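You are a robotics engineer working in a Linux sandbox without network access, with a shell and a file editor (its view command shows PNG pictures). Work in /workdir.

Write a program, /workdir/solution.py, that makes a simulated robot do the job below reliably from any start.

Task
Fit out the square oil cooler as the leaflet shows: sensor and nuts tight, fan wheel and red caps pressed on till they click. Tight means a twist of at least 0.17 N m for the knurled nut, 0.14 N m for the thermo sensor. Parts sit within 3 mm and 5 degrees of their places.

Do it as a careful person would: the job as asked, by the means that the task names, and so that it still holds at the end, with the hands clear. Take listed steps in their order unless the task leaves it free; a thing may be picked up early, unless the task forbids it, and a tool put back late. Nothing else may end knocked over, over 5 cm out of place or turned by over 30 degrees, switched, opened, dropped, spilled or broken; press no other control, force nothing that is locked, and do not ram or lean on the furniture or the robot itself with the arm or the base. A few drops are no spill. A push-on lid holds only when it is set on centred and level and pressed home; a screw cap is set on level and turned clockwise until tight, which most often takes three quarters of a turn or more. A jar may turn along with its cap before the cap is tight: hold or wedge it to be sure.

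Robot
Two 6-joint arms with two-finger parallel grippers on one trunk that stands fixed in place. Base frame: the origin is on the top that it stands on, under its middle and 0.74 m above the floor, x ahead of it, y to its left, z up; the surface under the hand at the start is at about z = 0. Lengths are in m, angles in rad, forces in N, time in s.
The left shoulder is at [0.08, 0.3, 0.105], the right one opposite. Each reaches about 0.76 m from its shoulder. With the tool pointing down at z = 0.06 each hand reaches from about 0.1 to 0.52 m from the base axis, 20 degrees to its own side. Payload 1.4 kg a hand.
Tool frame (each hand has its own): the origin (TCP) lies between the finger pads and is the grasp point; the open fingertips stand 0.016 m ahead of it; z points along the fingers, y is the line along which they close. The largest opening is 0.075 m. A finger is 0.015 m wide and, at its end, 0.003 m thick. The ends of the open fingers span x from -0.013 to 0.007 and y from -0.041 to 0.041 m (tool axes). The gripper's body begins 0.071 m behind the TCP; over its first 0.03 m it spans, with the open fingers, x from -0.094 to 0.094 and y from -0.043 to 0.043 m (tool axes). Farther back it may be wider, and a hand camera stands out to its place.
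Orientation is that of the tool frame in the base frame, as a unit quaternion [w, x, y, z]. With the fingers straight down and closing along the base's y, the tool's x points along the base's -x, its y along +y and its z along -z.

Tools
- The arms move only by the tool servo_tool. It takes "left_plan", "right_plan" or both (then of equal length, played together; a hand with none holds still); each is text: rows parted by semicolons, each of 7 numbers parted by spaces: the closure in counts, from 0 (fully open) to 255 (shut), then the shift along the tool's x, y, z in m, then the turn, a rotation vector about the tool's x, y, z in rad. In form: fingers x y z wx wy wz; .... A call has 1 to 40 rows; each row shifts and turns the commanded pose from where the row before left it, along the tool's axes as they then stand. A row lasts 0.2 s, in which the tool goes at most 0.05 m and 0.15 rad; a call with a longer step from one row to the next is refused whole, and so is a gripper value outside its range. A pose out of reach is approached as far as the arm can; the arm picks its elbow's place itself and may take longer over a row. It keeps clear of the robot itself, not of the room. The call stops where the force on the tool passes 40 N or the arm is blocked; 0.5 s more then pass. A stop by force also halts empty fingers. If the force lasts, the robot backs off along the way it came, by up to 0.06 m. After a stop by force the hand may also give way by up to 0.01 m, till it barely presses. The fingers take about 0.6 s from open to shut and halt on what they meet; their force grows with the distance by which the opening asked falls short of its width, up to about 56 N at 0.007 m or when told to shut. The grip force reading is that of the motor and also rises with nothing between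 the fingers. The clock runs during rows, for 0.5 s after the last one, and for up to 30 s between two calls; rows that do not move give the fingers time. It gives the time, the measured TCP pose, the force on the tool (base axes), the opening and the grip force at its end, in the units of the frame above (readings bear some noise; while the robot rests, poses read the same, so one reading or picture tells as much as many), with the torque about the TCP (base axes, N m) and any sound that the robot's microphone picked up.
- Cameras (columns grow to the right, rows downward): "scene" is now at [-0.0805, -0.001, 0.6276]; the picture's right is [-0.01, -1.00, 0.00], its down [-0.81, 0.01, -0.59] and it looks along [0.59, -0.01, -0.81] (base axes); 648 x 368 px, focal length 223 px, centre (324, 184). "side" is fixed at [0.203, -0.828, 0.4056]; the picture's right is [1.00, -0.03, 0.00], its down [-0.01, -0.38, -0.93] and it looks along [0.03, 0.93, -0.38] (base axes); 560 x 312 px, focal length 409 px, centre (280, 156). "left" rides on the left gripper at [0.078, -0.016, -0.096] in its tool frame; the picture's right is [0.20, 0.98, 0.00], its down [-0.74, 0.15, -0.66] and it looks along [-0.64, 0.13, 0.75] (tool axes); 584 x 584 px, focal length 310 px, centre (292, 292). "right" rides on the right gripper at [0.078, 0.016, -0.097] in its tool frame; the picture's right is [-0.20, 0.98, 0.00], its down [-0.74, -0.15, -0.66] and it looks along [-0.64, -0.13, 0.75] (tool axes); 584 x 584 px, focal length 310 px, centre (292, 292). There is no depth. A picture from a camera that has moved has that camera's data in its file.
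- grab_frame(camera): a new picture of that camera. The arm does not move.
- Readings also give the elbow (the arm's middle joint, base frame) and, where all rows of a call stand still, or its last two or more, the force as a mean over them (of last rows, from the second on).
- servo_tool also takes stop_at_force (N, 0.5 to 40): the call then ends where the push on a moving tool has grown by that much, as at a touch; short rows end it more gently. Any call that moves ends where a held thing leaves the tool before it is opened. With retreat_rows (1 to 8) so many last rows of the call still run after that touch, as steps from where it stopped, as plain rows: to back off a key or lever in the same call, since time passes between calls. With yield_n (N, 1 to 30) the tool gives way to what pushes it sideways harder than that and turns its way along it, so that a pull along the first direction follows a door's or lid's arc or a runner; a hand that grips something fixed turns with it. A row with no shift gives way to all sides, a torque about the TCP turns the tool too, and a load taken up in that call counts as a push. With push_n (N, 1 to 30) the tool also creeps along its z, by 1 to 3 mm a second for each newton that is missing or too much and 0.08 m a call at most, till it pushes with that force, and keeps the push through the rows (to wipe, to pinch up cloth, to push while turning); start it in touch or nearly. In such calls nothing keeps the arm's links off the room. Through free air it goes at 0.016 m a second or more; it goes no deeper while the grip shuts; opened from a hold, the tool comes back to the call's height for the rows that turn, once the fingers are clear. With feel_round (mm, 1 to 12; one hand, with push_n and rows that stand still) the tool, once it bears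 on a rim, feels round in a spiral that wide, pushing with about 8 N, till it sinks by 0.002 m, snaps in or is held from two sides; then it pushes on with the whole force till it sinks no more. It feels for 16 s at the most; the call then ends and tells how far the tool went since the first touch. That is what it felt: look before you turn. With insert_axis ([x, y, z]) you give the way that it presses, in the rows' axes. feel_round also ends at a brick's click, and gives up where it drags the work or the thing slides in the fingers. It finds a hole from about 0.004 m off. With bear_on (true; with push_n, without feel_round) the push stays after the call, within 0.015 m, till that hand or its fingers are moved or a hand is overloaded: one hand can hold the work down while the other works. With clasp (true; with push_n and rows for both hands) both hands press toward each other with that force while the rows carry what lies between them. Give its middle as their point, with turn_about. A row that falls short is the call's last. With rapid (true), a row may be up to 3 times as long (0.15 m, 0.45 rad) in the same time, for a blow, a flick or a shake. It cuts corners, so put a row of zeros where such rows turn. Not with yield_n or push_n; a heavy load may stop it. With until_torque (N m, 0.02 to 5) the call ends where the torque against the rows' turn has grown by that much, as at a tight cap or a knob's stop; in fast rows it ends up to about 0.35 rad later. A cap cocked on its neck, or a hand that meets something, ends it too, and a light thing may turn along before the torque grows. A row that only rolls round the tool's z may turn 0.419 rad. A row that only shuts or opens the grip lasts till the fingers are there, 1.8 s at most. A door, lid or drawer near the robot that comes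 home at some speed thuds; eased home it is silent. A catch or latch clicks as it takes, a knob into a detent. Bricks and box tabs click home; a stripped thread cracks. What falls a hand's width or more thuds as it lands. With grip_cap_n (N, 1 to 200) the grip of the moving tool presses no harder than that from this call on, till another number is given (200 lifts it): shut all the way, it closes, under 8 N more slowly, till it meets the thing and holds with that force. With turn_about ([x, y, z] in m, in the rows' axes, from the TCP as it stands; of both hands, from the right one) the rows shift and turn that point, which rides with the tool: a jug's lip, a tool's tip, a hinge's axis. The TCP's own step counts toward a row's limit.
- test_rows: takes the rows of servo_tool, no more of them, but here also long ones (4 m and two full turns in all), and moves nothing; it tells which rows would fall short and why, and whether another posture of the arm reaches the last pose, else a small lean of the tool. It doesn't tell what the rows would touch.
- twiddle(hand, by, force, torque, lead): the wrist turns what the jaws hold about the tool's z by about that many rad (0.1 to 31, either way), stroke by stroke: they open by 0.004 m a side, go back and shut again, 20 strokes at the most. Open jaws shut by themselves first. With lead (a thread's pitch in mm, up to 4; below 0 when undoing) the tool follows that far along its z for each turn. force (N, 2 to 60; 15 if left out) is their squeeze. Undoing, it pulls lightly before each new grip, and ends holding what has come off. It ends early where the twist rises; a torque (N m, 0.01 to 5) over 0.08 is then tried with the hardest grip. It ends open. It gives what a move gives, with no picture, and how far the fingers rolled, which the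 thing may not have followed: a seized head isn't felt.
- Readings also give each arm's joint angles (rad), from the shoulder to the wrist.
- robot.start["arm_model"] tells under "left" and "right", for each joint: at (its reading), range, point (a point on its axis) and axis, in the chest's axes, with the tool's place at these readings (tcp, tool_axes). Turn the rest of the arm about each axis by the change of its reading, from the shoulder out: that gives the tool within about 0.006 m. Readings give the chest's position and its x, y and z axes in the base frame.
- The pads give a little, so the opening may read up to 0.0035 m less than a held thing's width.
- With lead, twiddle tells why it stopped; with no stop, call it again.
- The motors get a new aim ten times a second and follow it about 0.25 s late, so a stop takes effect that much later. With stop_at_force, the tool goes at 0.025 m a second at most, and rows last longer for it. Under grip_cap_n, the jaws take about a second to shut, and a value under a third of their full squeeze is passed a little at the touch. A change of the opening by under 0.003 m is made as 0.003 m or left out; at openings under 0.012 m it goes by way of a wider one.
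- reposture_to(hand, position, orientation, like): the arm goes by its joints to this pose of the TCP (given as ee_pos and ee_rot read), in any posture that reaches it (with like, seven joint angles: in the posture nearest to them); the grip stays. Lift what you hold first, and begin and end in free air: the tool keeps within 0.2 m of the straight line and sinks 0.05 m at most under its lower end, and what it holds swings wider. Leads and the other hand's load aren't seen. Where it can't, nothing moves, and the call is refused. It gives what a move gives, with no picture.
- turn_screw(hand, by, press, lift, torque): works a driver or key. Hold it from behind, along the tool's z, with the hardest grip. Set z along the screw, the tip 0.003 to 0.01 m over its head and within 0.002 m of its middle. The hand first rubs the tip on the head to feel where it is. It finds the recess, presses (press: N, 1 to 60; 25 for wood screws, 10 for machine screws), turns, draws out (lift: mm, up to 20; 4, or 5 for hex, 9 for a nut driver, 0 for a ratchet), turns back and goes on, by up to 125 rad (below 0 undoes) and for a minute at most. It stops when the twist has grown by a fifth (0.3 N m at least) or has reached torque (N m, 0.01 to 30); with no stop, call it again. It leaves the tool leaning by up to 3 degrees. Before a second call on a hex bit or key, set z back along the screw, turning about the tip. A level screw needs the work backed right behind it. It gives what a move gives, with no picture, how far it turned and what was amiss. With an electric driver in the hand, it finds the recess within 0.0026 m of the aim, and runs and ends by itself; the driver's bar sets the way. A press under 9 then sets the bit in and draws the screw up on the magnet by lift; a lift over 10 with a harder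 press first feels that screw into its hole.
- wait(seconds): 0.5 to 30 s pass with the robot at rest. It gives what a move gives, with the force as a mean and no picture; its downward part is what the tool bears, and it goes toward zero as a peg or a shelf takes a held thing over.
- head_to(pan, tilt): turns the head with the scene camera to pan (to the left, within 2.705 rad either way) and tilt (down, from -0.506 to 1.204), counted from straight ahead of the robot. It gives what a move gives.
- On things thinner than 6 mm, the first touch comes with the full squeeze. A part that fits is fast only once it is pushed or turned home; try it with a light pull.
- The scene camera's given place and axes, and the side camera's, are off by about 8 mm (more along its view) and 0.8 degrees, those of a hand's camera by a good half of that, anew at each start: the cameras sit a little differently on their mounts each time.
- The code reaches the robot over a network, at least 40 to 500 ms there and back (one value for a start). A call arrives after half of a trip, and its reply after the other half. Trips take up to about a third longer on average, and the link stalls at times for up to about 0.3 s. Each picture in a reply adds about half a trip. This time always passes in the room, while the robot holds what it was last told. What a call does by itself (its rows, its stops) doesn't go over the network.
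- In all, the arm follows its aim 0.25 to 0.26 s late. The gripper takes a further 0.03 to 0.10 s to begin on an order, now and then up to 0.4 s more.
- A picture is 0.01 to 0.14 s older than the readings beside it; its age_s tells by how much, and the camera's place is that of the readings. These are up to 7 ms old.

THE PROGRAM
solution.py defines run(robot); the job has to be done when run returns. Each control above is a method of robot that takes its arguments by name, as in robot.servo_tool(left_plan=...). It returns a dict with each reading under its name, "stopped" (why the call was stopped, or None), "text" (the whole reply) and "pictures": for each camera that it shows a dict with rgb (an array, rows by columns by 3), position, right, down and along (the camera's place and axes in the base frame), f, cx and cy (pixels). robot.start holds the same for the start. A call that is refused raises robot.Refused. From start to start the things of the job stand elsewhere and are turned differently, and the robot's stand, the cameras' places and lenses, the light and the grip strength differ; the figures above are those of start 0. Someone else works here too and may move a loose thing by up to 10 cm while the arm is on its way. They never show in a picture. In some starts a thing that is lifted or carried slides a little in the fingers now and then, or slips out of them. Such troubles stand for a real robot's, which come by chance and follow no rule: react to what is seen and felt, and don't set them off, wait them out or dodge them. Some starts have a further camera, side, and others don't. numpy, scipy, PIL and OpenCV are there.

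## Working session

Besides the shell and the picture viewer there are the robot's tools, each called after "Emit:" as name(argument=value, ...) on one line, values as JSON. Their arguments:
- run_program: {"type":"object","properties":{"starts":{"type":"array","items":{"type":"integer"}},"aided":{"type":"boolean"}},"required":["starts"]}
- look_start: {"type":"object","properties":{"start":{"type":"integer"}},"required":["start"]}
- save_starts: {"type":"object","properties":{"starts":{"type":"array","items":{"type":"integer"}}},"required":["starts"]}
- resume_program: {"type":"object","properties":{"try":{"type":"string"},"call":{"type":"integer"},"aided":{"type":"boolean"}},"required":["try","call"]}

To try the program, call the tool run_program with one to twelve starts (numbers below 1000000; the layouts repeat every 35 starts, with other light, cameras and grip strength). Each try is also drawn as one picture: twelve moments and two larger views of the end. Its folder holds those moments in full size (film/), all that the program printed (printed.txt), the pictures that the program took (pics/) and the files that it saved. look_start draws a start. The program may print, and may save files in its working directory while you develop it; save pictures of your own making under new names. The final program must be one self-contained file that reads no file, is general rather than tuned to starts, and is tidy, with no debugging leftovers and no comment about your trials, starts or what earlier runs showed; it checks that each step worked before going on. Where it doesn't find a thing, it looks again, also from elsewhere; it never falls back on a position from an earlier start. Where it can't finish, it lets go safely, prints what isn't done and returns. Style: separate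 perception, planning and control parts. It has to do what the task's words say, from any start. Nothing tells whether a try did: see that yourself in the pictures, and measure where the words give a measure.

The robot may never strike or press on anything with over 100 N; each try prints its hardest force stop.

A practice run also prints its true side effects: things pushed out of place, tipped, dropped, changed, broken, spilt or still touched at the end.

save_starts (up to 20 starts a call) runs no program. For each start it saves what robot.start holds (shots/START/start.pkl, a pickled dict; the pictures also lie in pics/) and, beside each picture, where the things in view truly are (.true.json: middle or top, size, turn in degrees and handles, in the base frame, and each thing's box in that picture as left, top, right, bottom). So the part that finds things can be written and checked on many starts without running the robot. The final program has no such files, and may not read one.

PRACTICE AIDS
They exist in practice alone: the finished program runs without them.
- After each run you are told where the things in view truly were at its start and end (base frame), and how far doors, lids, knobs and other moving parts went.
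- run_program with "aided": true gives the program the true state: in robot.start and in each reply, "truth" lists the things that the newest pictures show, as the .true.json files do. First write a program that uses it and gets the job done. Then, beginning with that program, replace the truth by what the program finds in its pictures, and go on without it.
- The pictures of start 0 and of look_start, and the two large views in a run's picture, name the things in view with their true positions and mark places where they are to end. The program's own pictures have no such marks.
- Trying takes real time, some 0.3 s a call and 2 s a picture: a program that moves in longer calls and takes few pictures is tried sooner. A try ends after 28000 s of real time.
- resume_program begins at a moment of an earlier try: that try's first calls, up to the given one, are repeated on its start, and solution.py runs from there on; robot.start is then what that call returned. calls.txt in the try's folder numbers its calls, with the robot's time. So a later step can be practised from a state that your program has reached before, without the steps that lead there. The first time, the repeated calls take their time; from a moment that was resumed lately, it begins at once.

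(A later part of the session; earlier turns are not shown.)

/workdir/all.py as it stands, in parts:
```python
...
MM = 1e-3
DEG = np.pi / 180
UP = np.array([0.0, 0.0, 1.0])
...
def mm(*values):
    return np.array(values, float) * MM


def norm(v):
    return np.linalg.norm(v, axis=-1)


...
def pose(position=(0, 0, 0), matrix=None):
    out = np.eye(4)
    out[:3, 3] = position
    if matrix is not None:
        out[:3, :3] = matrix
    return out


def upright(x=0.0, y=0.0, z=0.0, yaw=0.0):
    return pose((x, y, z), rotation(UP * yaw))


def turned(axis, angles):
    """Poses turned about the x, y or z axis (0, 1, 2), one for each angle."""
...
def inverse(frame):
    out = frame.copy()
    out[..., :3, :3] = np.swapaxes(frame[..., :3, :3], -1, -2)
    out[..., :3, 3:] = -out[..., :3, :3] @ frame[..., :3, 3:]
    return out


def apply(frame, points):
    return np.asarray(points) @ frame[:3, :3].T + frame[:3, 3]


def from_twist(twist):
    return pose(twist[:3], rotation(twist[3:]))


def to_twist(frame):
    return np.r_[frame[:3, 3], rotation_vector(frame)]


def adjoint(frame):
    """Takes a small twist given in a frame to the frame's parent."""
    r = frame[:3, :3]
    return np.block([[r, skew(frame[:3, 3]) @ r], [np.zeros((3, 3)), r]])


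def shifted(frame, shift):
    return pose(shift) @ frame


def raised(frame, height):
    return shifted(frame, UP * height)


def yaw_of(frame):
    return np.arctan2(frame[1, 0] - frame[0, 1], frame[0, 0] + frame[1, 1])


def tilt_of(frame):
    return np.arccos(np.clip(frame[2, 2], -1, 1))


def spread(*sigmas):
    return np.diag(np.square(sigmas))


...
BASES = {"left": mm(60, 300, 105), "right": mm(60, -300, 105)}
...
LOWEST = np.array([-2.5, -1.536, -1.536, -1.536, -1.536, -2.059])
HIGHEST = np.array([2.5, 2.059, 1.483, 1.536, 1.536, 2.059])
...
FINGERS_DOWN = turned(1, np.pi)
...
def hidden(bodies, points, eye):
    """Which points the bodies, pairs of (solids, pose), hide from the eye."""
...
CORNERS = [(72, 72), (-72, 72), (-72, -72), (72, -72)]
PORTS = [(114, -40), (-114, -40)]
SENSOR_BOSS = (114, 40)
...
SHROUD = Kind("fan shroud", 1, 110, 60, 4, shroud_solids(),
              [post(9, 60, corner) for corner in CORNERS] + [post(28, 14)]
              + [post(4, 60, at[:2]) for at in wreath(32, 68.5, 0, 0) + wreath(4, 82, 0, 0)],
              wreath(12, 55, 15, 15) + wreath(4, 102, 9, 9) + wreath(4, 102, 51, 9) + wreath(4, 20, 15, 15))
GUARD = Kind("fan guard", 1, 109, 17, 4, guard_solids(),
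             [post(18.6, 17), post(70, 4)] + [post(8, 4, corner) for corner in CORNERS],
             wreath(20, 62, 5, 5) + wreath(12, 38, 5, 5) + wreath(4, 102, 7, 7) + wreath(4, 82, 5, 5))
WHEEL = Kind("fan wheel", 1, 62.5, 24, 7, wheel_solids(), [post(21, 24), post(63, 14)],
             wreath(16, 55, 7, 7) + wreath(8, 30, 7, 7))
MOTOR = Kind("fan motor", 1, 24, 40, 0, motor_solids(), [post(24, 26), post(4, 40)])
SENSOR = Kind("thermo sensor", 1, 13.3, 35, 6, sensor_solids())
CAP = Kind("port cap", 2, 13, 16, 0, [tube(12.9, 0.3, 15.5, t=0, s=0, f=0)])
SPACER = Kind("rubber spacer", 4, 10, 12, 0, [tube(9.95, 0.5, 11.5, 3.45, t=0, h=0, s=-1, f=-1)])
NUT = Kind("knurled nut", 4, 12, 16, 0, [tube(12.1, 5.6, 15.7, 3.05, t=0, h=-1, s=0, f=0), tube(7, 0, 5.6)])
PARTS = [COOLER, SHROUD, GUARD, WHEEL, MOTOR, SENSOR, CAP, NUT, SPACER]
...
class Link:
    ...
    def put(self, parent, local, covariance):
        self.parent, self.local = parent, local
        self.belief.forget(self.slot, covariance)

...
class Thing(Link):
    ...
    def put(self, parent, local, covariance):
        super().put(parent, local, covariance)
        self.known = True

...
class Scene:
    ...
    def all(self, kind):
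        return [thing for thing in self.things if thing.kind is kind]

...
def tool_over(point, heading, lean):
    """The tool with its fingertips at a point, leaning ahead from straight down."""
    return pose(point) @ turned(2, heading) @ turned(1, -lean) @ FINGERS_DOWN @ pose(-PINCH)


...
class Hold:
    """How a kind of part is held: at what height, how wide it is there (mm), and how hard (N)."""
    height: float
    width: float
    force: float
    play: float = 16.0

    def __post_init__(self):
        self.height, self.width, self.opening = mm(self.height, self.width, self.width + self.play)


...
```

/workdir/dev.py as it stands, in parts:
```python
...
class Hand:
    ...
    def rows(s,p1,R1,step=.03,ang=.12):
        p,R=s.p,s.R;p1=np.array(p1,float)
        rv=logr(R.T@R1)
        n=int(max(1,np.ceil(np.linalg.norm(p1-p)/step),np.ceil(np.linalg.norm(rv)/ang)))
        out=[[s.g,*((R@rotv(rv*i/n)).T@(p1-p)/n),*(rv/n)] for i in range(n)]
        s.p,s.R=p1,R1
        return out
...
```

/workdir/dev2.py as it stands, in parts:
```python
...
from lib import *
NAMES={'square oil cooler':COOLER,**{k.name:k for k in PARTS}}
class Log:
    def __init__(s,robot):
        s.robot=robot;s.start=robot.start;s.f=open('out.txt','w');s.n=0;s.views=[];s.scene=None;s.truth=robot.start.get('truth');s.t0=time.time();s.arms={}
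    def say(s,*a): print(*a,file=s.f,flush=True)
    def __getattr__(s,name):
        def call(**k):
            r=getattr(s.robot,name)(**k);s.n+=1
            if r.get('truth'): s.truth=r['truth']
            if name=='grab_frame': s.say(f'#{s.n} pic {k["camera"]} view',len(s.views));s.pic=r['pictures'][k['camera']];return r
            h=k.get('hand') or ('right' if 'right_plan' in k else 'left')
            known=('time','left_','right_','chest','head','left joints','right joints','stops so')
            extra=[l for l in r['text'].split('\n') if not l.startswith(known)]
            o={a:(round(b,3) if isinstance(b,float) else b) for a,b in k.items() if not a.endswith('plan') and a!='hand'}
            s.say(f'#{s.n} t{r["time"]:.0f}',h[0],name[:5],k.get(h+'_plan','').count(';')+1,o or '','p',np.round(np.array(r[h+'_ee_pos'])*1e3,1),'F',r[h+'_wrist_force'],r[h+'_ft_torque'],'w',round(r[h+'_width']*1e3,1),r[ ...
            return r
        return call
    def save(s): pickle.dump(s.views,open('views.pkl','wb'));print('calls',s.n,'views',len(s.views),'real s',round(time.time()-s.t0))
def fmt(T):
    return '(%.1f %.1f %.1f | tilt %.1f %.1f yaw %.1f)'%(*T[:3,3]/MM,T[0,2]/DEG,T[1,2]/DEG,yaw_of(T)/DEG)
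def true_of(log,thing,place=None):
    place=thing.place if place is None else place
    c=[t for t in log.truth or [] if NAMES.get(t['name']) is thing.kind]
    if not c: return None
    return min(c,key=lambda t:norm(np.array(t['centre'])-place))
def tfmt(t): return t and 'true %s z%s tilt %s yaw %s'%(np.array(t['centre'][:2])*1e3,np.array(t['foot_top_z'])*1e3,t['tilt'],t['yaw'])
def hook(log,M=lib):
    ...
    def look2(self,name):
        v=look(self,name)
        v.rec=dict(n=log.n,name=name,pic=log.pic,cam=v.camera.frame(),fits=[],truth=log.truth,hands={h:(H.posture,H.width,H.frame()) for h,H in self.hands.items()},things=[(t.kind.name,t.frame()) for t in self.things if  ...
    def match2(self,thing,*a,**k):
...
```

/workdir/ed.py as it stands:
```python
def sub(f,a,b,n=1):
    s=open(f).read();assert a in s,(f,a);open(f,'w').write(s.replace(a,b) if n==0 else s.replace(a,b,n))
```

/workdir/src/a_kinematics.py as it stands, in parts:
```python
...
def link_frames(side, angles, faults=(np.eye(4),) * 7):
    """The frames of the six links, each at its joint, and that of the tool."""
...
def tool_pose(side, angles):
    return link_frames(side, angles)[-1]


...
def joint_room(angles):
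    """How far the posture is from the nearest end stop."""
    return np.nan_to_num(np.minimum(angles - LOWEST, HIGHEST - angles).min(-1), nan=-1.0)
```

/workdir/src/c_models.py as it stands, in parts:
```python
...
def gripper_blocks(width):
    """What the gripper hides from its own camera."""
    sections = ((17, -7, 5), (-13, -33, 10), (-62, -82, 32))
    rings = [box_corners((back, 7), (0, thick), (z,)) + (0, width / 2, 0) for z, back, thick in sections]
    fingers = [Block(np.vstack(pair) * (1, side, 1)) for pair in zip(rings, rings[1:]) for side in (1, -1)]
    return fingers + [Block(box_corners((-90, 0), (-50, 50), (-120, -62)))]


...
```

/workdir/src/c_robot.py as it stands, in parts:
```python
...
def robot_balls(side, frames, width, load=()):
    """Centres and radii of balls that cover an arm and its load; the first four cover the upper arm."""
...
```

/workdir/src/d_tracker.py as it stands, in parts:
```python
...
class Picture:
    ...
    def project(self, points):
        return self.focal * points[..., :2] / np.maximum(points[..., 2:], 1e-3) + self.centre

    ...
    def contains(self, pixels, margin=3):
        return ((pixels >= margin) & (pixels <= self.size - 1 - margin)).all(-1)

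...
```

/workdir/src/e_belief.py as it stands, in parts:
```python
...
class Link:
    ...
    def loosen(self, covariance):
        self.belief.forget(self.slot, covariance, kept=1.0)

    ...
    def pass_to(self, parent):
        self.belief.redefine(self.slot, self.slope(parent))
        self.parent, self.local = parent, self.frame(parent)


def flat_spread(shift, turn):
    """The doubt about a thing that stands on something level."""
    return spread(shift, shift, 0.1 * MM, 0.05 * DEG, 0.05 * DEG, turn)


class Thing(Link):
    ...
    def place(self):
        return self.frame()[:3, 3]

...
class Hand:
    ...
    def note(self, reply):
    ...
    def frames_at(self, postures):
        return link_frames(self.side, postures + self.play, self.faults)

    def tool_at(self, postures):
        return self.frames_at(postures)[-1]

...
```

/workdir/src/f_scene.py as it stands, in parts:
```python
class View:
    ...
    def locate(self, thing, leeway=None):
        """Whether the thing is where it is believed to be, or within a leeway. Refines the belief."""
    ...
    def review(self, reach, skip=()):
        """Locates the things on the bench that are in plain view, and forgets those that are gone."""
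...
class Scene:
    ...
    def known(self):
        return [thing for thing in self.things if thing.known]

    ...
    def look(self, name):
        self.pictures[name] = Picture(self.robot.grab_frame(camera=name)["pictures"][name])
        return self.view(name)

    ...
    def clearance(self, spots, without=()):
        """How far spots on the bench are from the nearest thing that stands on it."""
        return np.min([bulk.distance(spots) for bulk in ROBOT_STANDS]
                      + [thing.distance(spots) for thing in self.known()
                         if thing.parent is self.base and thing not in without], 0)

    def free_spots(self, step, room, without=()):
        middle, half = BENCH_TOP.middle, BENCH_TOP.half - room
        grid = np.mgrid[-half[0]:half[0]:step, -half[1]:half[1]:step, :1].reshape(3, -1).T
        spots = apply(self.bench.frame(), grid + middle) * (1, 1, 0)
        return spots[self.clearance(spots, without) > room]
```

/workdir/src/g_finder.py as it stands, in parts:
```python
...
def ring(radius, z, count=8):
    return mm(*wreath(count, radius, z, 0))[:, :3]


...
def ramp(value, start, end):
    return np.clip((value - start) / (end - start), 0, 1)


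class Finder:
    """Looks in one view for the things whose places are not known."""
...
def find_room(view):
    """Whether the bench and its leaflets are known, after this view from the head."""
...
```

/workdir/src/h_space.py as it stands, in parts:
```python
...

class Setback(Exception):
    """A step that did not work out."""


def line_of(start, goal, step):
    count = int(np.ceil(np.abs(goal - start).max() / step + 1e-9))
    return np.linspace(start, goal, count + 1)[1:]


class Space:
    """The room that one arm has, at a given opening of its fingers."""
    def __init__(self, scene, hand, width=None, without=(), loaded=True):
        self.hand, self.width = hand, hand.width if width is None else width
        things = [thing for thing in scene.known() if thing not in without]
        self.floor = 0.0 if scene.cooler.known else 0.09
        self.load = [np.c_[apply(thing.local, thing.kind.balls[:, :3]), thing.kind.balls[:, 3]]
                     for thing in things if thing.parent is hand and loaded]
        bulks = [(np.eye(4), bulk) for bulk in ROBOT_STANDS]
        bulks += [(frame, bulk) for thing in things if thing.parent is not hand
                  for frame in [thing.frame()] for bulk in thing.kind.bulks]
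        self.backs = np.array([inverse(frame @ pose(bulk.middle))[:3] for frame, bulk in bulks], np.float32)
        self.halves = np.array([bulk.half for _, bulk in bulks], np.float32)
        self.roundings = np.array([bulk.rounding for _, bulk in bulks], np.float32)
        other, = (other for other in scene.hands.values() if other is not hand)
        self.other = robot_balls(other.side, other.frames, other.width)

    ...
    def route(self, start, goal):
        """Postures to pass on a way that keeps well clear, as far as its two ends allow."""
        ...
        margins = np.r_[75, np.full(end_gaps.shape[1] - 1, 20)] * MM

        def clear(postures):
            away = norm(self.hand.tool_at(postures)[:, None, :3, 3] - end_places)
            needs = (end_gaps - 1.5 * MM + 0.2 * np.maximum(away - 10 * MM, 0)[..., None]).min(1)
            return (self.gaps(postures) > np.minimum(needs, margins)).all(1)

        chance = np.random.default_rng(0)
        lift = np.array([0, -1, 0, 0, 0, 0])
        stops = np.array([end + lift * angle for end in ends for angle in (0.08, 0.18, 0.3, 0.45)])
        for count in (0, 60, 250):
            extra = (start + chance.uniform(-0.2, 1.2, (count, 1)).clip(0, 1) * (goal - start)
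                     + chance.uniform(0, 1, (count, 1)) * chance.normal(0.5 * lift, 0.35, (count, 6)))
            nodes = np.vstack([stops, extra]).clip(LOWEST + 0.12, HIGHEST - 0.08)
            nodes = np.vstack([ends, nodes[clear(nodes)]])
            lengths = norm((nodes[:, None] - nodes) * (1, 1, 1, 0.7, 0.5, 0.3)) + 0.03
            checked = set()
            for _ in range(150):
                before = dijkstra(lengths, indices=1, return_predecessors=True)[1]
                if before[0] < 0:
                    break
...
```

```bash
cd /workdir && cat > src/i_grasps.py <<'EOF'
# ======================================================================================
# Planning: grips, seats and views
# ======================================================================================

PINCH = mm(-1.5, 0, 11)     # the middle of the fingertips, in the tool's frame
HEADINGS = np.arange(36) * 10 * DEG
LEANS = np.arange(-175, 181, 5) * DEG
HOVER = 20 * MM


def tool_over(point, heading, lean):
    """The tool with its fingertips at a point, leaning ahead from straight down."""
    return pose(point) @ turned(2, heading) @ turned(1, -lean) @ FINGERS_DOWN @ pose(-PINCH)


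@dataclass
class Hold:
    """How a kind of part is held: at what height, how wide it is there (mm), and how hard (N)."""
    height: float
    width: float
    force: float
    play: float = 16.0

    def __post_init__(self):
        self.height, self.width, self.opening = mm(self.height, self.width, self.width + self.play)

    def point(self, lean):
        return UP * (self.height + 1.5 * MM * abs(np.sin(2 * lean)))


HOLDS = {SENSOR: Hold(14, 23.4, 30), CAP: Hold(9, 26, 28), SPACER: Hold(8, 20, 20), NUT: Hold(11, 24, 25),
         SHROUD: Hold(44, 4, 50, 21), MOTOR: Hold(19, 48, 40), WHEEL: Hold(20.5, 42, 50), GUARD: Hold(10.5, 37.2, 45)}


def grips(kind, lean):
    """The poses that the tool may take on a part, in the part's frame."""
    point = HOLDS[kind].point(lean)
    if kind is SHROUD:
        walls = (np.arange(4)[:, None] * 90 + (-12, 0, 12)).reshape(-1, 1) * DEG
        return (turned(2, walls) @ tool_over(point + mm(68.4, 0, 0), np.array([90, -90]) * DEG, lean)).reshape(-1, 4, 4)
    return tool_over(point, HEADINGS[3::6] if kind is SENSOR else HEADINGS, lean)


def ease(space, tools, heights):
    """How well, from 0 to 1, the arm can take each pose of the tool at all these heights above it."""
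    postures = space.hand.posture_for(np.array([raised(tools, height) for height in heights]))
    room = joint_room(postures).min(0) - 0.03
    out, able = np.zeros(room.shape), room > 0
    if able.any():
        gaps = space.gaps(postures[:, able].reshape(-1, 6))
        gaps[:, 0] = np.where(gaps[:, 0] > 1 * MM, 1, -1)
        gap = gaps.min(1).reshape(len(heights), -1).min(0)
        slant = np.arccos(-tools[able][:, 2, 2].clip(-1, 1))
        out[able] = (np.sqrt(ramp(gap, 2 * MM, 16 * MM)) * ramp(room[able], -0.05, 0.09)
                     * (1 - 0.12 * np.abs(postures[0][able][:, 5])) / (1 + (slant / 0.7) ** 2))
    return out


@dataclass(eq=False)
class Seat:
    """Where a part's foot ends up on its host, and how far above that (mm) it meets its guide
    and ceases to be led down."""
    kind: Kind
    host: object
    place: np.ndarray
    entry: float = 0.0
    stop: float = 0.0
    thing: Thing = None
    done: bool = False

    def __post_init__(self):
        self.entry, self.stop = mm(self.entry, self.stop)

    def frame(self, turn=0.0):
        return self.host.frame() @ pose(self.place) @ turned(2, turn)

    def offset(self, thing):
        return inverse(self.frame()) @ thing.frame()

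    @property
    def turns(self):
        return HEADINGS[::9] if self.kind.folds == 4 and self.entry else HEADINGS


def leaflet_seats(scene):
    """The seats in the leaflet's order; within a step, those nearer to the robot first."""
    cooler, (shroud,), (motor,) = scene.cooler, scene.all(SHROUD), scene.all(MOTOR)
    steps = [[Seat(SENSOR, cooler, mm(*SENSOR_BOSS, 47.4), 8, 4.4)],
             [Seat(CAP, cooler, mm(*port, 51.5), 12.5, 2.5) for port in PORTS],
             [Seat(SPACER, cooler, mm(*corner, 45), 93, 14) for corner in CORNERS],
             [Seat(SHROUD, cooler, mm(0, 0, 57), 81)],
             [Seat(MOTOR, shroud, mm(0, 0, 4), 10)],
             [Seat(WHEEL, motor, mm(0, 0, 28), 12, 2)],
             [Seat(GUARD, cooler, mm(0, 0, 117), 21)],
             [Seat(NUT, cooler, mm(*corner, 121), 17, 6) for corner in CORNERS]]
    return [seat for step in steps for seat in sorted(step, key=lambda seat: stretch(scene, seat))]


def stretch(scene, item):
    """How far a thing or seat is from the arm that stands nearest to the cooler."""
    base = min(BASES.values(), key=lambda base: norm(scene.cooler.place - base))
    return norm((item.frame()[:3, 3] - base)[:2])


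@dataclass
class Move:
    """A way to take a part and set it somewhere."""
    score: float = 0.0
    hand: Hand = None
    grip: np.ndarray = None
    seat: Seat = None
    turn: float = 0.0


def best_move(moves):
    return max(moves, key=lambda move: move.score, default=Move())


class MovePlanner:
    """Plans a part's next move: onto its seat, or else to a spot from where it can get there."""

    def __init__(self, scene, thing, seat):
        self.scene, self.thing, self.seat, self.hold = scene, thing, seat, HOLDS[thing.kind]
        self.clear = thing.kind.height - self.hold.height + 5 * MM

    def taking_ease(self, hand, tools):
        space = Space(self.scene, hand, self.hold.opening, [self.thing])
        return ease(space, tools, (0, self.clear, self.clear + HOVER))

    def takings(self, hand, frame):
        """The grips that a hand can take on the part if it lies so, and how well."""
        choice = np.array([grips(self.thing.kind, lean) for lean in LEANS])
        tools, scores = frame @ choice, np.zeros(choice.shape[:2])
        level = (tools[..., 2, 2] < -0.65) & (np.abs(tools[..., 2, 1]) < 0.2)
        scores[level] = self.taking_ease(hand, tools[level])
        keep = scores > 0
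        if self.thing.kind.folds != 4:
            keep &= scores == scores.max(1, keepdims=True)
        return choice[keep], scores[keep]

    def setting(self, hand, choice, scores, seat):
        if not len(choice):
            return Move()
        space = Space(self.scene, hand, self.hold.width + 10 * MM, [self.thing])
        table = ease(space, seat.frame(seat.turns) @ choice[:, None], (seat.stop, seat.entry + HOVER))
        table = np.sqrt(table * scores[:, None])
        grip, turn = np.unravel_index(table.argmax(), table.shape)
        return Move(table.max(), hand, choice[grip], seat, seat.turns[turn])

    def direct(self, frame):
        return best_move(self.setting(hand, *self.takings(hand, frame), self.seat) for hand in self.scene.hands.values())

    def spots(self, hand):
        """A few free spots on the bench, handy for this arm and for the one that fits the parts."""
        scene, radius = self.scene, self.thing.kind.radius
        spots = scene.free_spots(10 * MM, radius + 12 * MM, [self.thing])
        fitter = min(BASES.values(), key=lambda base: norm(scene.cooler.place - base))
        merit = ramp(scene.clearance(spots, [self.thing]) - radius, -20 * MM, 60 * MM)
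        for base in (fitter, BASES[hand.side]):
            away = norm((spots - base)[:, :2])
            merit *= ramp(away, 0.12, 0.25) * ramp(away, 0.7, 0.38)
        for _ in range(8):
            if merit.any():
                yield spots[merit.argmax()]
                merit[norm(spots - spots[merit.argmax()]) < 45 * MM] = 0

    def relay(self, hand, choice, scores):
        moves = []
        for spot in self.spots(hand) if len(choice) else ():
            move = self.setting(hand, choice, scores, Seat(self.thing.kind, self.scene.base, spot))
            if move.score:
                moves.append(replace(move, score=min(move.score, self.direct(pose(spot)).score + 0.01)))
                if moves[-1].score > 0.8 * move.score > 0.3:
                    break
        return best_move(moves)

    def plan(self, aside=False):
        thing = self.thing
        if isinstance(thing.parent, Hand):
            options, worth = [(thing.parent, inverse(thing.local)[None], np.ones(1))], 0.0
        else:
            options, worth = [(hand, *self.takings(hand, thing.frame())) for hand in self.scene.hands.values()], 0.4
        move = Move() if aside else best_move(self.setting(*option, self.seat) for option in options)
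        if move.score <= 0.8 * worth:
            other = best_move(self.relay(*option) for option in options)
            move = other if move.score <= worth * other.score else move
        if not move.score:
            raise Setback(f"there is no way to move the {thing.kind.name}")
        return move


@dataclass
class Swing:
    """The headings through which a hand can turn a screw part, and one to come and go at."""
    hand: Hand
    lean: float
    first: float
    last: float
    home: float


def plan_swing(scene, seat):
    hold, swings = HOLDS[seat.kind], []
    for hand, lean in itertools.product(scene.hands.values(), np.arange(0, 36, 5) * DEG):
        space = Space(scene, hand, hold.width + 10 * MM, [seat.thing])
        tools = seat.frame() @ tool_over(hold.point(lean), HEADINGS, lean)
        free = ease(space, tools, (0, seat.stop)) > 0.12
        coming = ease(space, tools, (seat.stop + seat.kind.height - hold.height + HOVER,))
        for start in np.flatnonzero(free & ~np.roll(free, 1)):
            run = start + np.arange(np.argmin(np.roll(free, -start)))
            home = run[coming[run % 36].argmax()]
            if coming[home % 36] and len(run) > (7 if seat.kind.folds else 4):
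                swings.append(Swing(hand, lean, *np.array([run[-1], start, home]) * 10 * DEG))
    if not swings:
        raise Setback(f"there is no room to turn the {seat.kind.name}")
    return max(swings, key=lambda swing: swing.first - swing.last - 1.5 * swing.lean)


class Search:
    """Chooses views of the spots where a thing may be, and keeps track of what has been seen."""

    def __init__(self, scene, chance, around=None):
        self.scene, self.chance = scene, chance
        self.spots = scene.free_spots(28 * MM, 8 * MM) + UP * 8 * MM
        self.hope = ramp(np.min([norm(self.spots - base) for base in BASES.values()], 0), 0.9, 0.55)
        if around is not None:
            self.hope *= 0.01 + np.exp(-(norm((self.spots - around)[:, :2]) / 0.11) ** 2)

    def sights(self, hand, tools):
        picture, fingers = self.scene.pictures[hand.side], gripper_blocks(hand.width)
        things = [(thing.kind.solids, thing.frame()) for thing in self.scene.known() if thing.kind.height > 50 * MM]
        for tool in tools:
            camera = tool @ hand.camera.local
            points = apply(inverse(camera), self.spots)
            yield (picture.contains(picture.project(points), 40) * ramp(norm(points), 0.52, 0.3)
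                   * ~hidden(things + [(fingers, tool)], self.spots, camera[:3, 3]))

    def next_view(self):
        views = []
        for hand in self.scene.hands.values():
            postures = self.chance.uniform((-1.7, -0.7, -0.8, 0.9, -0.4, -1.5), (1.7, 0.9, 0.6, 1.45, 0.4, 1.5), (600, 6))
            tools = hand.tool_at(postures)
            postures = postures[(np.abs(tools[:, 2, 3] - 0.21) < 0.045) & (tools[:, 2, 2] < -0.75)]
            postures = postures[Space(self.scene, hand).gaps(postures).min(1) > 35 * MM][:50]
            views += [(sight @ self.hope / (1 + 0.1 * norm(posture - hand.posture)), hand, posture)
                      for posture, sight in zip(postures, self.sights(hand, hand.tool_at(postures)))]
        if not views:
            raise Setback("there is no room to look about")
        return max(views, key=lambda view: view[0])[1:]

    def note_view(self, hand):
        self.hope *= 1 - 0.9 * next(self.sights(hand, [hand.frame()]))


EOF
cat > src/j_control.py <<'EOF'
# ======================================================================================
# Control
# ======================================================================================

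def between(start, goal, share):
    twist = to_twist(inverse(start) @ goal)
    return start @ from_twist(twist * share)


class Arm:
    """Moves one arm. Poses are true ones, postures are joint readings. Rows are queued, then played."""
    FRICTION = mm(4, 8, 8, 6.5, 5.5, 5.5)    # by how much a joint trails its command
    FULL_WIDTH = 75 * MM

    def __init__(self, robot, scene, side):
        self.robot, self.scene, self.side, self.hand = robot, scene, side, scene.hands[side]
        self.closure, self.rows = 0, []
        self.forget_aim()

    @property
    def load(self):
        return next((thing for thing in self.scene.things if thing.parent is self.hand), None)

    def forget_aim(self):
        self.aim, self.wanted, self.lead = self.hand.read_pose, self.hand.posture, np.zeros(6)

    def trim(self, gain):
        """In free air: takes what the arm is off its aim into the next commands."""
        self.aim = between(self.aim, tool_pose(self.side, self.hand.posture + self.lead), gain)

    def lag(self):
        return self.hand.frame()[:3, 3] - self.hand.tool_at(self.wanted)[:3, 3]

    def queue_postures(self, postures, pace=1):
        for wanted in postures:
            self.lead = np.clip(self.lead + 2 * (wanted - self.wanted), -self.FRICTION, self.FRICTION)
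            aim = tool_pose(self.side, np.clip(wanted + self.lead, LOWEST + 0.01, HIGHEST - 0.01))
            whole = to_twist(inverse(self.aim) @ aim) / pace
            count = int(max(norm(whole[:3]) / 0.048, norm(whole[3:]) / 0.145)) + 1
            aims = [between(self.aim, aim, share) for share in np.linspace(0, 1, count + 1)]
            self.rows += [(self.closure, to_twist(inverse(a) @ b)) for a, b in zip(aims, aims[1:])]
            self.aim, self.wanted = aim, wanted

    def queue_poses(self, tools, pace=1):
        self.queue_postures(self.posture_for(tools), pace)

    def queue_opening(self, width):
        self.closure = int(np.clip(round(255 * (1 - width / self.FULL_WIDTH)), 0, 255))
        self.rows.append((self.closure, np.zeros(6)))

    def play(self, **options):
        """Plays the queued rows. Returns the last reply, or raises where the load has slipped out."""
        rows, self.rows = self.rows, []
        for first in range(0, len(rows), 40):
            plan = "; ".join(f"{closure} " + " ".join(f"{value:.6f}" for value in twist)
                             for closure, twist in rows[first:first + 40])
            reply = self.robot.servo_tool(**{f"{self.side}_plan": plan}, **options)
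            self.scene.note(reply)
            if reply["stopped"] or "out of reach" in reply["text"]:
                self.forget_aim()
                break
        load = self.load
        if load and self.hand.width < 0.4 * HOLDS[load.kind].width:
            load.pass_to(self.scene.base)
            load.known = False
            raise Setback(f"the {load.kind.name} slipped out of the fingers")
        return reply

    def posture_for(self, tools):
        postures = self.hand.posture_for(np.array(tools))
        if np.min(joint_room(postures)) < -0.03:
            raise Setback("a pose is out of the arm's reach")
        return postures

    def travel(self, goal):
        """Goes to a posture by a free way, starting and ending gently."""
        width = max(self.hand.width, self.FULL_WIDTH * (1 - self.closure / 255))
        way = Space(self.scene, self.hand, width).route(self.hand.posture, goal)
        self.trim(0.7)
        for start, end in zip(way, way[1:]):
            tools = self.hand.tool_at(np.linspace(start, end, 9))
            steps = np.array([to_twist(inverse(a) @ b) for a, b in zip(tools, tools[1:])])
            count = int(8 * max(norm(steps[:, :3]).max() / 0.031, norm(steps[:, 3:]).max() / 0.095)) + 2
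            shares = np.arange(1, count + 1)[:, None] / count
            self.queue_postures(start + shares ** 2 * (3 - 2 * shares) * (end - start))
        self.play()
        if norm(self.hand.frame()[:3, 3] - self.hand.tool_at(goal)[:3, 3]) > 20 * MM:
            raise Setback("the arm was held up on its way")

    def glide(self, goal, step=8 * MM, gain=0.6):
        """Goes to a pose in a straight line, by about one step a row. In touch, give no gain."""
        start = self.hand.tool_at(self.wanted)
        twist = to_twist(inverse(start) @ goal)
        count = int(max(norm(twist[:3]), 0.1 * norm(twist[3:])) / step) + 1
        self.trim(gain)
        self.queue_poses([between(start, goal, (row + 1) / count) for row in range(count)])
        return self.play()

    def rise(self, height, gain):
        self.glide(raised(self.hand.tool_at(self.wanted), height), 10 * MM, gain)

    def open(self, width):
        self.queue_opening(width)
        self.play()

    def shut(self, force, **options):
        self.queue_opening(0)
        self.play(grip_cap_n=force, **options)


EOF
cat > src/k_job.py <<'EOF'
# ======================================================================================
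# The job
# ======================================================================================

PITCHES = {SENSOR: 1.5 * MM, NUT: 1.1 * MM}
PRESSED = (CAP, WHEEL)


class Job:
    def __init__(self, robot):
        self.robot, self.scene = robot, Scene(robot)
        self.arms = {hand: Arm(robot, self.scene, side) for side, hand in self.scene.hands.items()}
        self.chance = np.random.default_rng(0)
        self.seats = []

    # ---- looking ----

    def use(self, hand):
        """The arm of a hand, with the other one out of its way."""
        for other, arm in self.arms.items():
            if other is not hand and norm(other.posture - PARKED) > 0.15:
                arm.travel(PARKED)
        return self.arms.get(hand)

    def survey(self):
        scene = self.scene
        view = scene.view("scene")
        for pan in (0.4, 0.0, 0.8, -0.3):
            if find_room(view):
                break
            scene.note(self.robot.head_to(pan=pan, tilt=0.9))
            view = scene.look("scene")
        if not find_room(view):
            raise Setback("the bench and its leaflets are not to be seen")
        for side in BASES:
            scene.view(side).review(1.0)
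        self.search([thing for thing in scene.things if thing.kind in PARTS], 10)
        if not scene.cooler.known:
            raise Setback("the oil cooler is not to be found")
        self.seats = leaflet_seats(scene)

    def search(self, things, looks, around=None):
        search = Search(self.scene, self.chance, around)
        for _ in range(looks):
            if all(thing.known for thing in things):
                break
            hand, posture = search.next_view()
            self.use(hand).travel(posture)
            view = self.scene.look(hand.side)
            view.review(1.0)
            discover(view)
            search.note_view(hand)

    def find(self, thing):
        if not thing.known:
            self.search([thing], 12, thing.place)
        if not thing.known:
            raise Setback(f"the {thing.kind.name} is not to be found")

    def look_at_part(self, arm, thing):
        view = self.scene.look(arm.side)
        there = thing.known = view.locate(thing)
        view.review(0.26, [thing])
        discover(view)
        if not there:
            raise Setback(f"the {thing.kind.name} is not where it was")

    def look_at_work(self, arm):
        """Locates the cooler and the large parts on it."""
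        scene, view = self.scene, self.scene.look(arm.side)
        parts = [seat.thing for seat in self.seats if seat.done and seat.kind in (SHROUD, MOTOR, GUARD)]
        found = [view.locate(scene.cooler)] + [view.locate(part, spread(*[0] * 6)) for part in parts]
        if not any(found):
            scene.cooler.known = False
            raise Setback("the oil cooler is not where it was")
        return view

    def look_at_load(self, arm, seat):
        thing = arm.load
        if seat.entry:
            view = self.look_at_work(arm)
        else:
            view = self.scene.look(arm.side)
            view.review(0.35)
            discover(view)
        slide = adjoint(inverse(thing.local) @ pose(PINCH))
        thing.loosen(slide @ spread(*mm(0.4, 0.3, 0.3), *[0.4 * DEG] * 3) @ slide.T)
        if not view.locate(thing, slide @ spread(*mm(4, 1, 4), *np.array([3, 10, 5]) * DEG) @ slide.T):
            raise Setback(f"the {thing.kind.name} is not to be seen in the fingers")

    # ---- taking and setting down ----

    def take(self, thing, seat):
        planner = MovePlanner(self.scene, thing, seat)
        move, hold, clear = planner.plan(), planner.hold, planner.clear
        arm = self.use(move.hand)

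        def tool(height):
            return raised(thing.frame() @ move.grip, height)

        arm.queue_opening(hold.opening)
        arm.travel(arm.posture_for(tool(clear + HOVER)))
        self.look_at_part(arm, thing)
        if not planner.taking_ease(move.hand, tool(0)[None]).all():
            raise Setback(f"the {thing.kind.name} needs another grip")
        arm.glide(tool(clear + 3 * MM), 6 * MM)
        self.look_at_part(arm, thing)
        arm.glide(tool(4 * MM), 5 * MM)
        arm.glide(tool(0.7 * MM), 2 * MM)
        if norm(arm.lag()) < 5 * MM:
            arm.shut(hold.force)
        if abs(move.hand.width - hold.width) > 4.5 * MM:
            arm.open(hold.opening)
            arm.rise(clear + HOVER, 0)
            raise Setback(f"the fingers did not get hold of the {thing.kind.name}")
        thing.pass_to(move.hand)
        nudge = adjoint(inverse(thing.local) @ pose(PINCH))
        thing.loosen(nudge @ spread(*mm(0.8, 1.5, 0.3), 1 * DEG, 1 * DEG, 3 * DEG * bool(thing.kind.folds)) @ nudge.T)
        arm.rise(clear + HOVER, 0)

    def set_down(self, move):
        arm, seat = self.arms[move.hand], move.seat
        thing = arm.load

        def tool(height):
            return raised(seat.frame(move.turn), height) @ inverse(thing.local)

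        arm.travel(arm.posture_for(tool(seat.entry + HOVER)))
        self.look_at_load(arm, seat)
        if seat.entry:
            self.enter(arm, seat, tool)
        elif self.scene.clearance(seat.place) < thing.kind.radius + 3 * MM:
            raise Setback("the spot on the bench is not free")
        else:
            arm.glide(tool(6 * MM), 5 * MM)
        if thing.kind in PRESSED:
            seat.done = self.press(arm, tool)
        else:
            arm.glide(tool(seat.stop - 2.5 * MM), 5 * MM, 0)
        arm.glide(tool(seat.offset(thing)[2, 3]), 8 * MM, 0)
        self.release(arm, seat)

    def enter(self, arm, seat, tool):
        """Brings the held part a little way onto its guide. Where it catches, lifts it and aims anew."""
        thing, depth = arm.load, min(7 * MM, seat.entry - seat.stop)
        arm.glide(tool(seat.entry + 10 * MM), 4 * MM)
        for nudge in [np.zeros(3)] * 2 + list(ring(0.8, 0, 4)) + list(ring(1.5, 0, 5)):
            arm.glide(shifted(tool(seat.entry + 5 * MM), nudge), 1.7 * MM)
            self.look_at_load(arm, seat)
            arm.glide(shifted(tool(seat.entry + 2 * MM), nudge), 1.2 * MM)
            arm.glide(shifted(tool(seat.entry - 6.5 * MM), nudge), 1.4 * MM, 0.5)
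            if seat.offset(thing)[2, 3] < seat.entry - depth / 2:
                return
            arm.glide(tool(seat.entry + 10 * MM), 6 * MM, 0)
        raise Setback(f"the {thing.kind.name} does not go on")

    def press(self, arm, tool):
        """Presses ever harder, and tells whether the part clicked home."""
        for beyond in mm(10, 15, 20, 25, 30, 36, 42, 50):
            reply = arm.glide(tool(-beyond), 2.5 * MM, 0)
            clicked = "snap" in reply["text"] or "click" in reply["text"]
            if clicked or reply["stopped"] or arm.hand.force[2] > 33:
                return clicked
        return False

    def release(self, arm, seat):
        """Lets go, draws back and checks that the part sits where it should."""
        thing, kind = arm.load, seat.kind
        height = seat.offset(thing)[2, 3]
        if seat.entry:
            rest = seat.stop if kind in PITCHES else 0
            thing.put(seat.host, upright(*seat.place + UP * rest, yaw_of(seat.offset(thing))),
                      spread(*mm(0.6, 0.6, 0.4), 0.3 * DEG, 0.3 * DEG, 0.6 * MM / kind.radius))
            seat.thing = thing
        else:
            thing.put(seat.host, upright(*thing.place[:2], 0, yaw_of(thing.frame())), flat_spread(4 * MM, 3 * DEG))
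        arm.open(HOLDS[kind].width + 10 * MM)
        arm.rise(max(seat.entry - height, kind.height) - HOLDS[kind].height + 15 * MM, 0.7)
        if seat.entry:
            self.inspect(arm, seat, seat.stop if kind in PITCHES else 0)
        else:
            self.look_at_part(arm, thing)

    def inspect(self, arm, seat, height):
        thing = seat.thing
        seen = self.look_at_work(arm).locate(thing, spread(*mm(2, 2, 6), *[4 * DEG] * 3))
        offset = raised(seat.offset(thing), -height)
        sits = seen and norm(offset[:3, 3]) < 3 * MM and tilt_of(offset) < 5 * DEG
        if seat.done or sits and thing.kind not in PRESSED:
            seat.done = thing.kind not in PITCHES
        else:
            thing.pass_to(self.scene.base)
            seat.thing, thing.known = None, seen
            raise Setback(f"the {thing.kind.name} is not home")

    # ---- screwing ----

    def tighten(self, seat):
        """Turns a part down its thread stroke by stroke, until it withstands a slow, firm twist."""
        thing, hold, swing = seat.thing, HOLDS[seat.kind], plan_swing(self.scene, seat)
        arm, pitch, opening = self.use(swing.hand), PITCHES[seat.kind], hold.width + 10 * MM
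        clear = seat.kind.height - hold.height + HOVER

        def tool(heading, above=0.0):
            height = np.clip(seat.offset(thing)[2, 3], 0, seat.stop) + above
            return seat.frame() @ tool_over(hold.point(swing.lean) + UP * height, heading, swing.lean)

        def heading():
            middle = (swing.first + swing.last) / 2
            return middle + yaw_of(swing.hand.frame() @ inverse(tool(middle)))

        def regrip(force):
            start = swing.first
            if seat.kind.folds:
                start -= (start - yaw_of(seat.offset(thing)) - 30 * DEG) % (60 * DEG)
            arm.queue_poses(tool(line_of(heading(), start, 0.3), 1 * MM), 3)
            arm.queue_poses([tool(start)])
            arm.shut(force, rapid=True)

        def stroke(end, step, torque):
            start = heading()
            arm.queue_poses(tool(line_of(start, end, step), -2 * MM), 3)
            stopped = "torque" in (arm.play(until_torque=torque, rapid=True)["stopped"] or "")
            angle = heading() - start
            height = max(0, seat.offset(thing)[2, 3] + pitch * angle / (2 * np.pi))
            thing.local = upright(*seat.place + UP * height, heading() - 30 * DEG)
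            thing.loosen(spread(0, 0, 0.3 * MM, 0, 0, 5 * DEG))
            arm.queue_opening(opening)
            return stopped, -angle

        def sight():
            seen = self.look_at_work(arm).locate(thing, spread(*mm(1, 1, 3), 2 * DEG, 2 * DEG, 20 * DEG))
            return seen and seat.offset(thing)[2, 3] < 2.5 * MM

        arm.queue_opening(opening)
        arm.travel(arm.posture_for(tool(swing.home, clear)))
        sight()
        arm.glide(tool(swing.home, clear - 10 * MM), 5 * MM)
        arm.glide(tool(swing.home, 1 * MM), 5 * MM)
        arm.trim(0.6)
        left, tight = 2 * np.pi * (seat.stop / pitch + 2), False
        while left > 0 and not tight:
            regrip(25)
            stopped, angle = stroke(swing.last, 0.24, 0.3)
            left -= max(angle, 0.5)
            if stopped or left <= 0:
                arm.play()
                sight()
                arm.trim(1)
                regrip(45)
                tight, _ = stroke(heading() - 0.45, 0.025, 0.35)
                arm.play()
                arm.trim(1)
        arm.queue_poses(tool(line_of(heading(), swing.home, 0.14), 1 * MM))
        arm.glide(tool(swing.home, clear), 8 * MM, 0)
        seat.done = sight() and tight
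        if not seat.done:
            raise Setback(f"the {seat.kind.name} is not tight")

    # ---- the whole ----

    def advance(self, seat, aside):
        """Does the next thing that a seat needs."""
        scene = self.scene
        self.find(scene.cooler)
        held = [arm.load for arm in self.arms.values() if arm.load]
        if held:
            self.set_down(MovePlanner(scene, held[0], seat).plan(aside))
        elif seat.thing and seat.kind in PITCHES:
            self.tighten(seat)
        elif seat.thing:
            seat.done = True
        else:
            loose = [thing for thing in scene.all(seat.kind) if thing.parent is scene.base]
            thing = min(loose, key=lambda thing: (not thing.known, stretch(scene, thing)))
            self.find(thing)
            self.take(thing, seat)

    def fit(self, seat):
        in_a_row, trouble = 0, None
        for _ in range(24):
            try:
                self.advance(seat, in_a_row >= 2)
                in_a_row = 0
            except Setback as setback:
                print(f"Trying again: {setback}.")
                in_a_row, trouble = in_a_row + 1, setback
            if seat.done:
                return
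            if in_a_row > 4:
                break
        raise trouble or Setback(f"the {seat.kind.name} does not get to its place")

    def finish(self):
        """Sets down what is still held, and takes the hands away."""
        for arm in self.arms.values():
            if arm.load:
                seat = next(seat for seat in self.seats if not seat.done)
                self.set_down(MovePlanner(self.scene, arm.load, seat).plan(aside=True))
        self.use(None)


def run(robot):
    job = Job(robot)
    try:
        job.survey()
        for seat in job.seats:
            job.fit(seat)
    except (Setback, robot.Refused) as setback:
        print(f"Giving up: {setback}.")
    try:
        job.finish()
    except (Setback, robot.Refused) as setback:
        print(f"The hands are not clear: {setback}.")
    missing = [seat.kind.name for seat in job.seats if not seat.done] if job.seats else ["everything"]
    print("Not done: " + ", ".join(missing) + "." if missing else "The oil cooler is fitted out.")
EOF
python - <<'EOF'
from ed import sub
sub('src/h_space.py','''        self.other = robot_balls(other.side, other.frames, other.width)''','''        self.other = robot_balls(other.side, other.frames_at(PARKED), other.width)''')
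sub('src/h_space.py','''class Setback''','''PARKED = np.array([0.0, -0.55, 0.3, 1.35, 0.0, 0.0])     # where an arm waits while the other one works


class Setback''')
EOF
cat > dev3.py <<'EOF'
"""runs the program (src/*.py) with logging"""
from dev2 import *
import builtins
def logged(robot,M=lib,patch=None):
    log=Log(robot);log.Refused=robot.Refused;hook(log,M)
    def wrap_(cls,name,desc):
        f=getattr(cls,name)
        def g(self,*a,**k):
            log.say(name.upper(),desc(self,*a,**k));return f(self,*a,**k)
        setattr(cls,name,g)
    J=M.Job
    wrap_(J,'take',lambda s,t,seat:t.kind.name+' '+fmt(t.frame())+' real %d cpu %d'%(time.time()-log.t0,time.process_time()))
    wrap_(J,'search',lambda s,ts,*a:[t.kind.name for t in ts if not t.known][:3])
    wrap_(J,'release',lambda s,arm,seat:fmt(seat.offset(arm.load)))
    pl=M.MovePlanner.plan
    def plan(self,*a,**k):
        t=time.process_time();m=pl(self,*a,**k);log.say('PLAN',m.hand.side,'score %.2f lean %.0f'%(m.score,180-tilt_of(m.grip)/DEG),'seat' if m.seat.entry else 'RELAY',np.round(m.seat.place*1e3),'cpu %.1f'%(time.process_time()-t));return m
    M.MovePlanner.plan=plan
    ps=M.plan_swing
    def ps2(*a):
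        w=ps(*a);log.say('SWING',w.hand.side,'lean %.0f arc %.0f'%(w.lean/DEG,(w.first-w.last)/DEG));return w
    M.plan_swing=ps2
    gl=M.Arm.glide
    def glide(self,*a,**k):
        r=gl(self,*a,**k);log.say('   lag',np.round(self.lag()*1e3,1));return r
    M.Arm.glide=glide
    ds=M.Finder.discover
    def discover(self,*a,**k):
        b=set(self.scene.known());r=ds(self,*a,**k)
        for t in self.scene.known():
            if t not in b: log.say('    FOUND',t.kind.name,fmt(t.frame()),tfmt(true_of(log,t)))
        return r
    M.Finder.discover=discover
    def pr(*a): log.say('PRINT',*a);builtins.print(*a)
    M.print=pr
    if patch: patch(M,log)
    try: M.run(log)
    finally: log.save()
EOF
python - <<'EOF'
from lib import *
print(tool_pose('left',PARKED),[f[:3,3] for f in link_frames('left',PARKED)])
EOF
```

```text
[[-0.89  0.    0.45  0.23]
 [ 0.    1.    0.    0.3 ]
 [-0.45  0.   -0.89  0.21]
 [ 0.    0.    0.    1.  ]] [array([0.06, 0.3 , 0.1 ]), array([0.08, 0.3 , 0.1 ]), array([-0.06,  0.3 ,  0.33]), array([0.16, 0.3 , 0.45]), array([0.2 , 0.3 , 0.38]), array([0.2 , 0.3 , 0.38]), array([0.23, 0.3 , 0.21])]
```

```bash
cd /workdir && python - <<'EOF'
from ed import sub
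sub('src/h_space.py','[0.0, -0.55, 0.3, 1.35, 0.0, 0.0]','[0.0, -0.4, 0.0, 1.35, 0.0, 0.0]')
sub('src/k_job.py','''            scene.view(side).review(1.0)
''','''            scene.view(side).review(1.0)
        for hand, arm in self.arms.items():
            arm.travel(hand.posture + 0.35 * LIFT)
''')
sub('src/h_space.py','''        lift = np.array([0, -1, 0, 0, 0, 0])
''','')
sub('src/h_space.py','end + lift','end + LIFT');sub('src/h_space.py','0.5 * lift','0.5 * LIFT')
sub('src/h_space.py','''works
''','''works
LIFT = np.array([0, -1, 0, 0, 0, 0])
''')
sub('dev2.py',"s.pic=r['pictures'][k['camera']];return r","s.pic=r['pictures'][k['camera']];s.reply={a:b for a,b in r.items() if a not in('pictures','truth')};return r")
sub('dev2.py',"v.rec=dict(n=log.n,","v.rec=dict(reply=log.reply,n=log.n,")
sub('dev2.py',"def save(s): pickle","def save(s): pickle.dump(s.start,open('start.pkl','wb'));pickle")
sub('dev2.py',"            h=k.get('hand')","            s.last=r;h=k.get('hand')")
sub('dev2.py',"s.reply={a:b for a,b in r.items()","s.reply={a:b for a,b in {**getattr(s,'last'),**r}.items()")
sub('dev2.py',"s.arms={}","s.arms={};s.last=robot.start")
sub('dev2.py',"{k.name:k for k in PARTS}","{k.name:k for k in PARTS+CLUTTER}")
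from lib import *
print(tool_pose('left',PARKED))
EOF
cat > solution.py <<'EOF'
import sys; sys.path.insert(0,'/workdir')
import dev3
def patch(M,log):
    M.Job.fit=lambda *a:None;M.Job.finish=lambda s:None;M.leaflet_seats=lambda sc:print('unknown',[t.kind.name for t in sc.things if not t.known]) or []
def run(robot): dev3.logged(robot,patch=patch)
EOF
cat > fake.py <<'EOF'
"""dry run: ideal kinematics, start pictures only"""
import sys,os,pickle;sys.path.insert(0,'/workdir')
from lib import *
class Fake:
    class Refused(Exception): pass
    def __init__(s,n):
        s.start=pickle.load(open(f'/workdir/shots/{n}/start.pkl','rb'));s.r=dict(s.start,stopped=None,text='')
        s.T={h:pose(s.r[h+'_ee_pos'],Rotation.from_quat(np.roll(s.r[h+'_ee_rot'],-1)).as_matrix()) for h in BASES}
    def servo_tool(s,**k):
        for h in BASES:
            for row in filter(None,k.get(h+'_plan','').split(';')):
                v=np.array(row.split(),float);p=3 if k.get('rapid') else 1;assert norm(v[1:4])<.05*p and norm(v[4:])<.15*p
                s.T[h]=s.T[h]@from_twist(v[1:]);s.r['time']+=.2;s.r[h+'_width']=max(.075*(1-v[0]/255),getattr(s,'w',0))
            s.r[h+'_ee_pos']=list(s.T[h][:3,3]);s.r[h+'_ee_rot']=np.roll(Rotation.from_matrix(s.T[h][:3,:3]).as_quat(),1)
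        s.r['time']+=.8;return dict(s.r)
    def grab_frame(s,camera): return dict(s.r)
    def head_to(s,**k): return dict(s.r)
if __name__=='__main__':
    import solution;os.makedirs('/tmp/x_start0',exist_ok=True);os.chdir('/tmp/x_start0');solution.run(Fake(0))
EOF
python fake.py; head -20 /tmp/x_start0/out.txt | cut -c1-150
```

```text
[[-0.81  0.    0.58  0.28]
 [ 0.    1.    0.    0.3 ]
 [-0.58  0.   -0.81  0.28]
 [ 0.    0.    0.    1.  ]]
Giving up: no free way for the arm.
Not done: everything.
calls 2 views 0 real s 1
#1 t2 l servo 5  p [371.  295.6 232.7] F [-0.5, 1.4, 0.0] [-0.02, -0.04, 0.01] w 75.0 0.0 ['']
#2 t4 r servo 5  p [ 366.9 -295.8  234.6] F [-0.7, -0.1, 0.9] [0.02, 0.02, -0.02] w 75.0 0.1 ['']
SEARCH ['oil cooler', 'fan shroud', 'fan guard']
PRINT Giving up: no free way for the arm.
PRINT Not done: everything.
```

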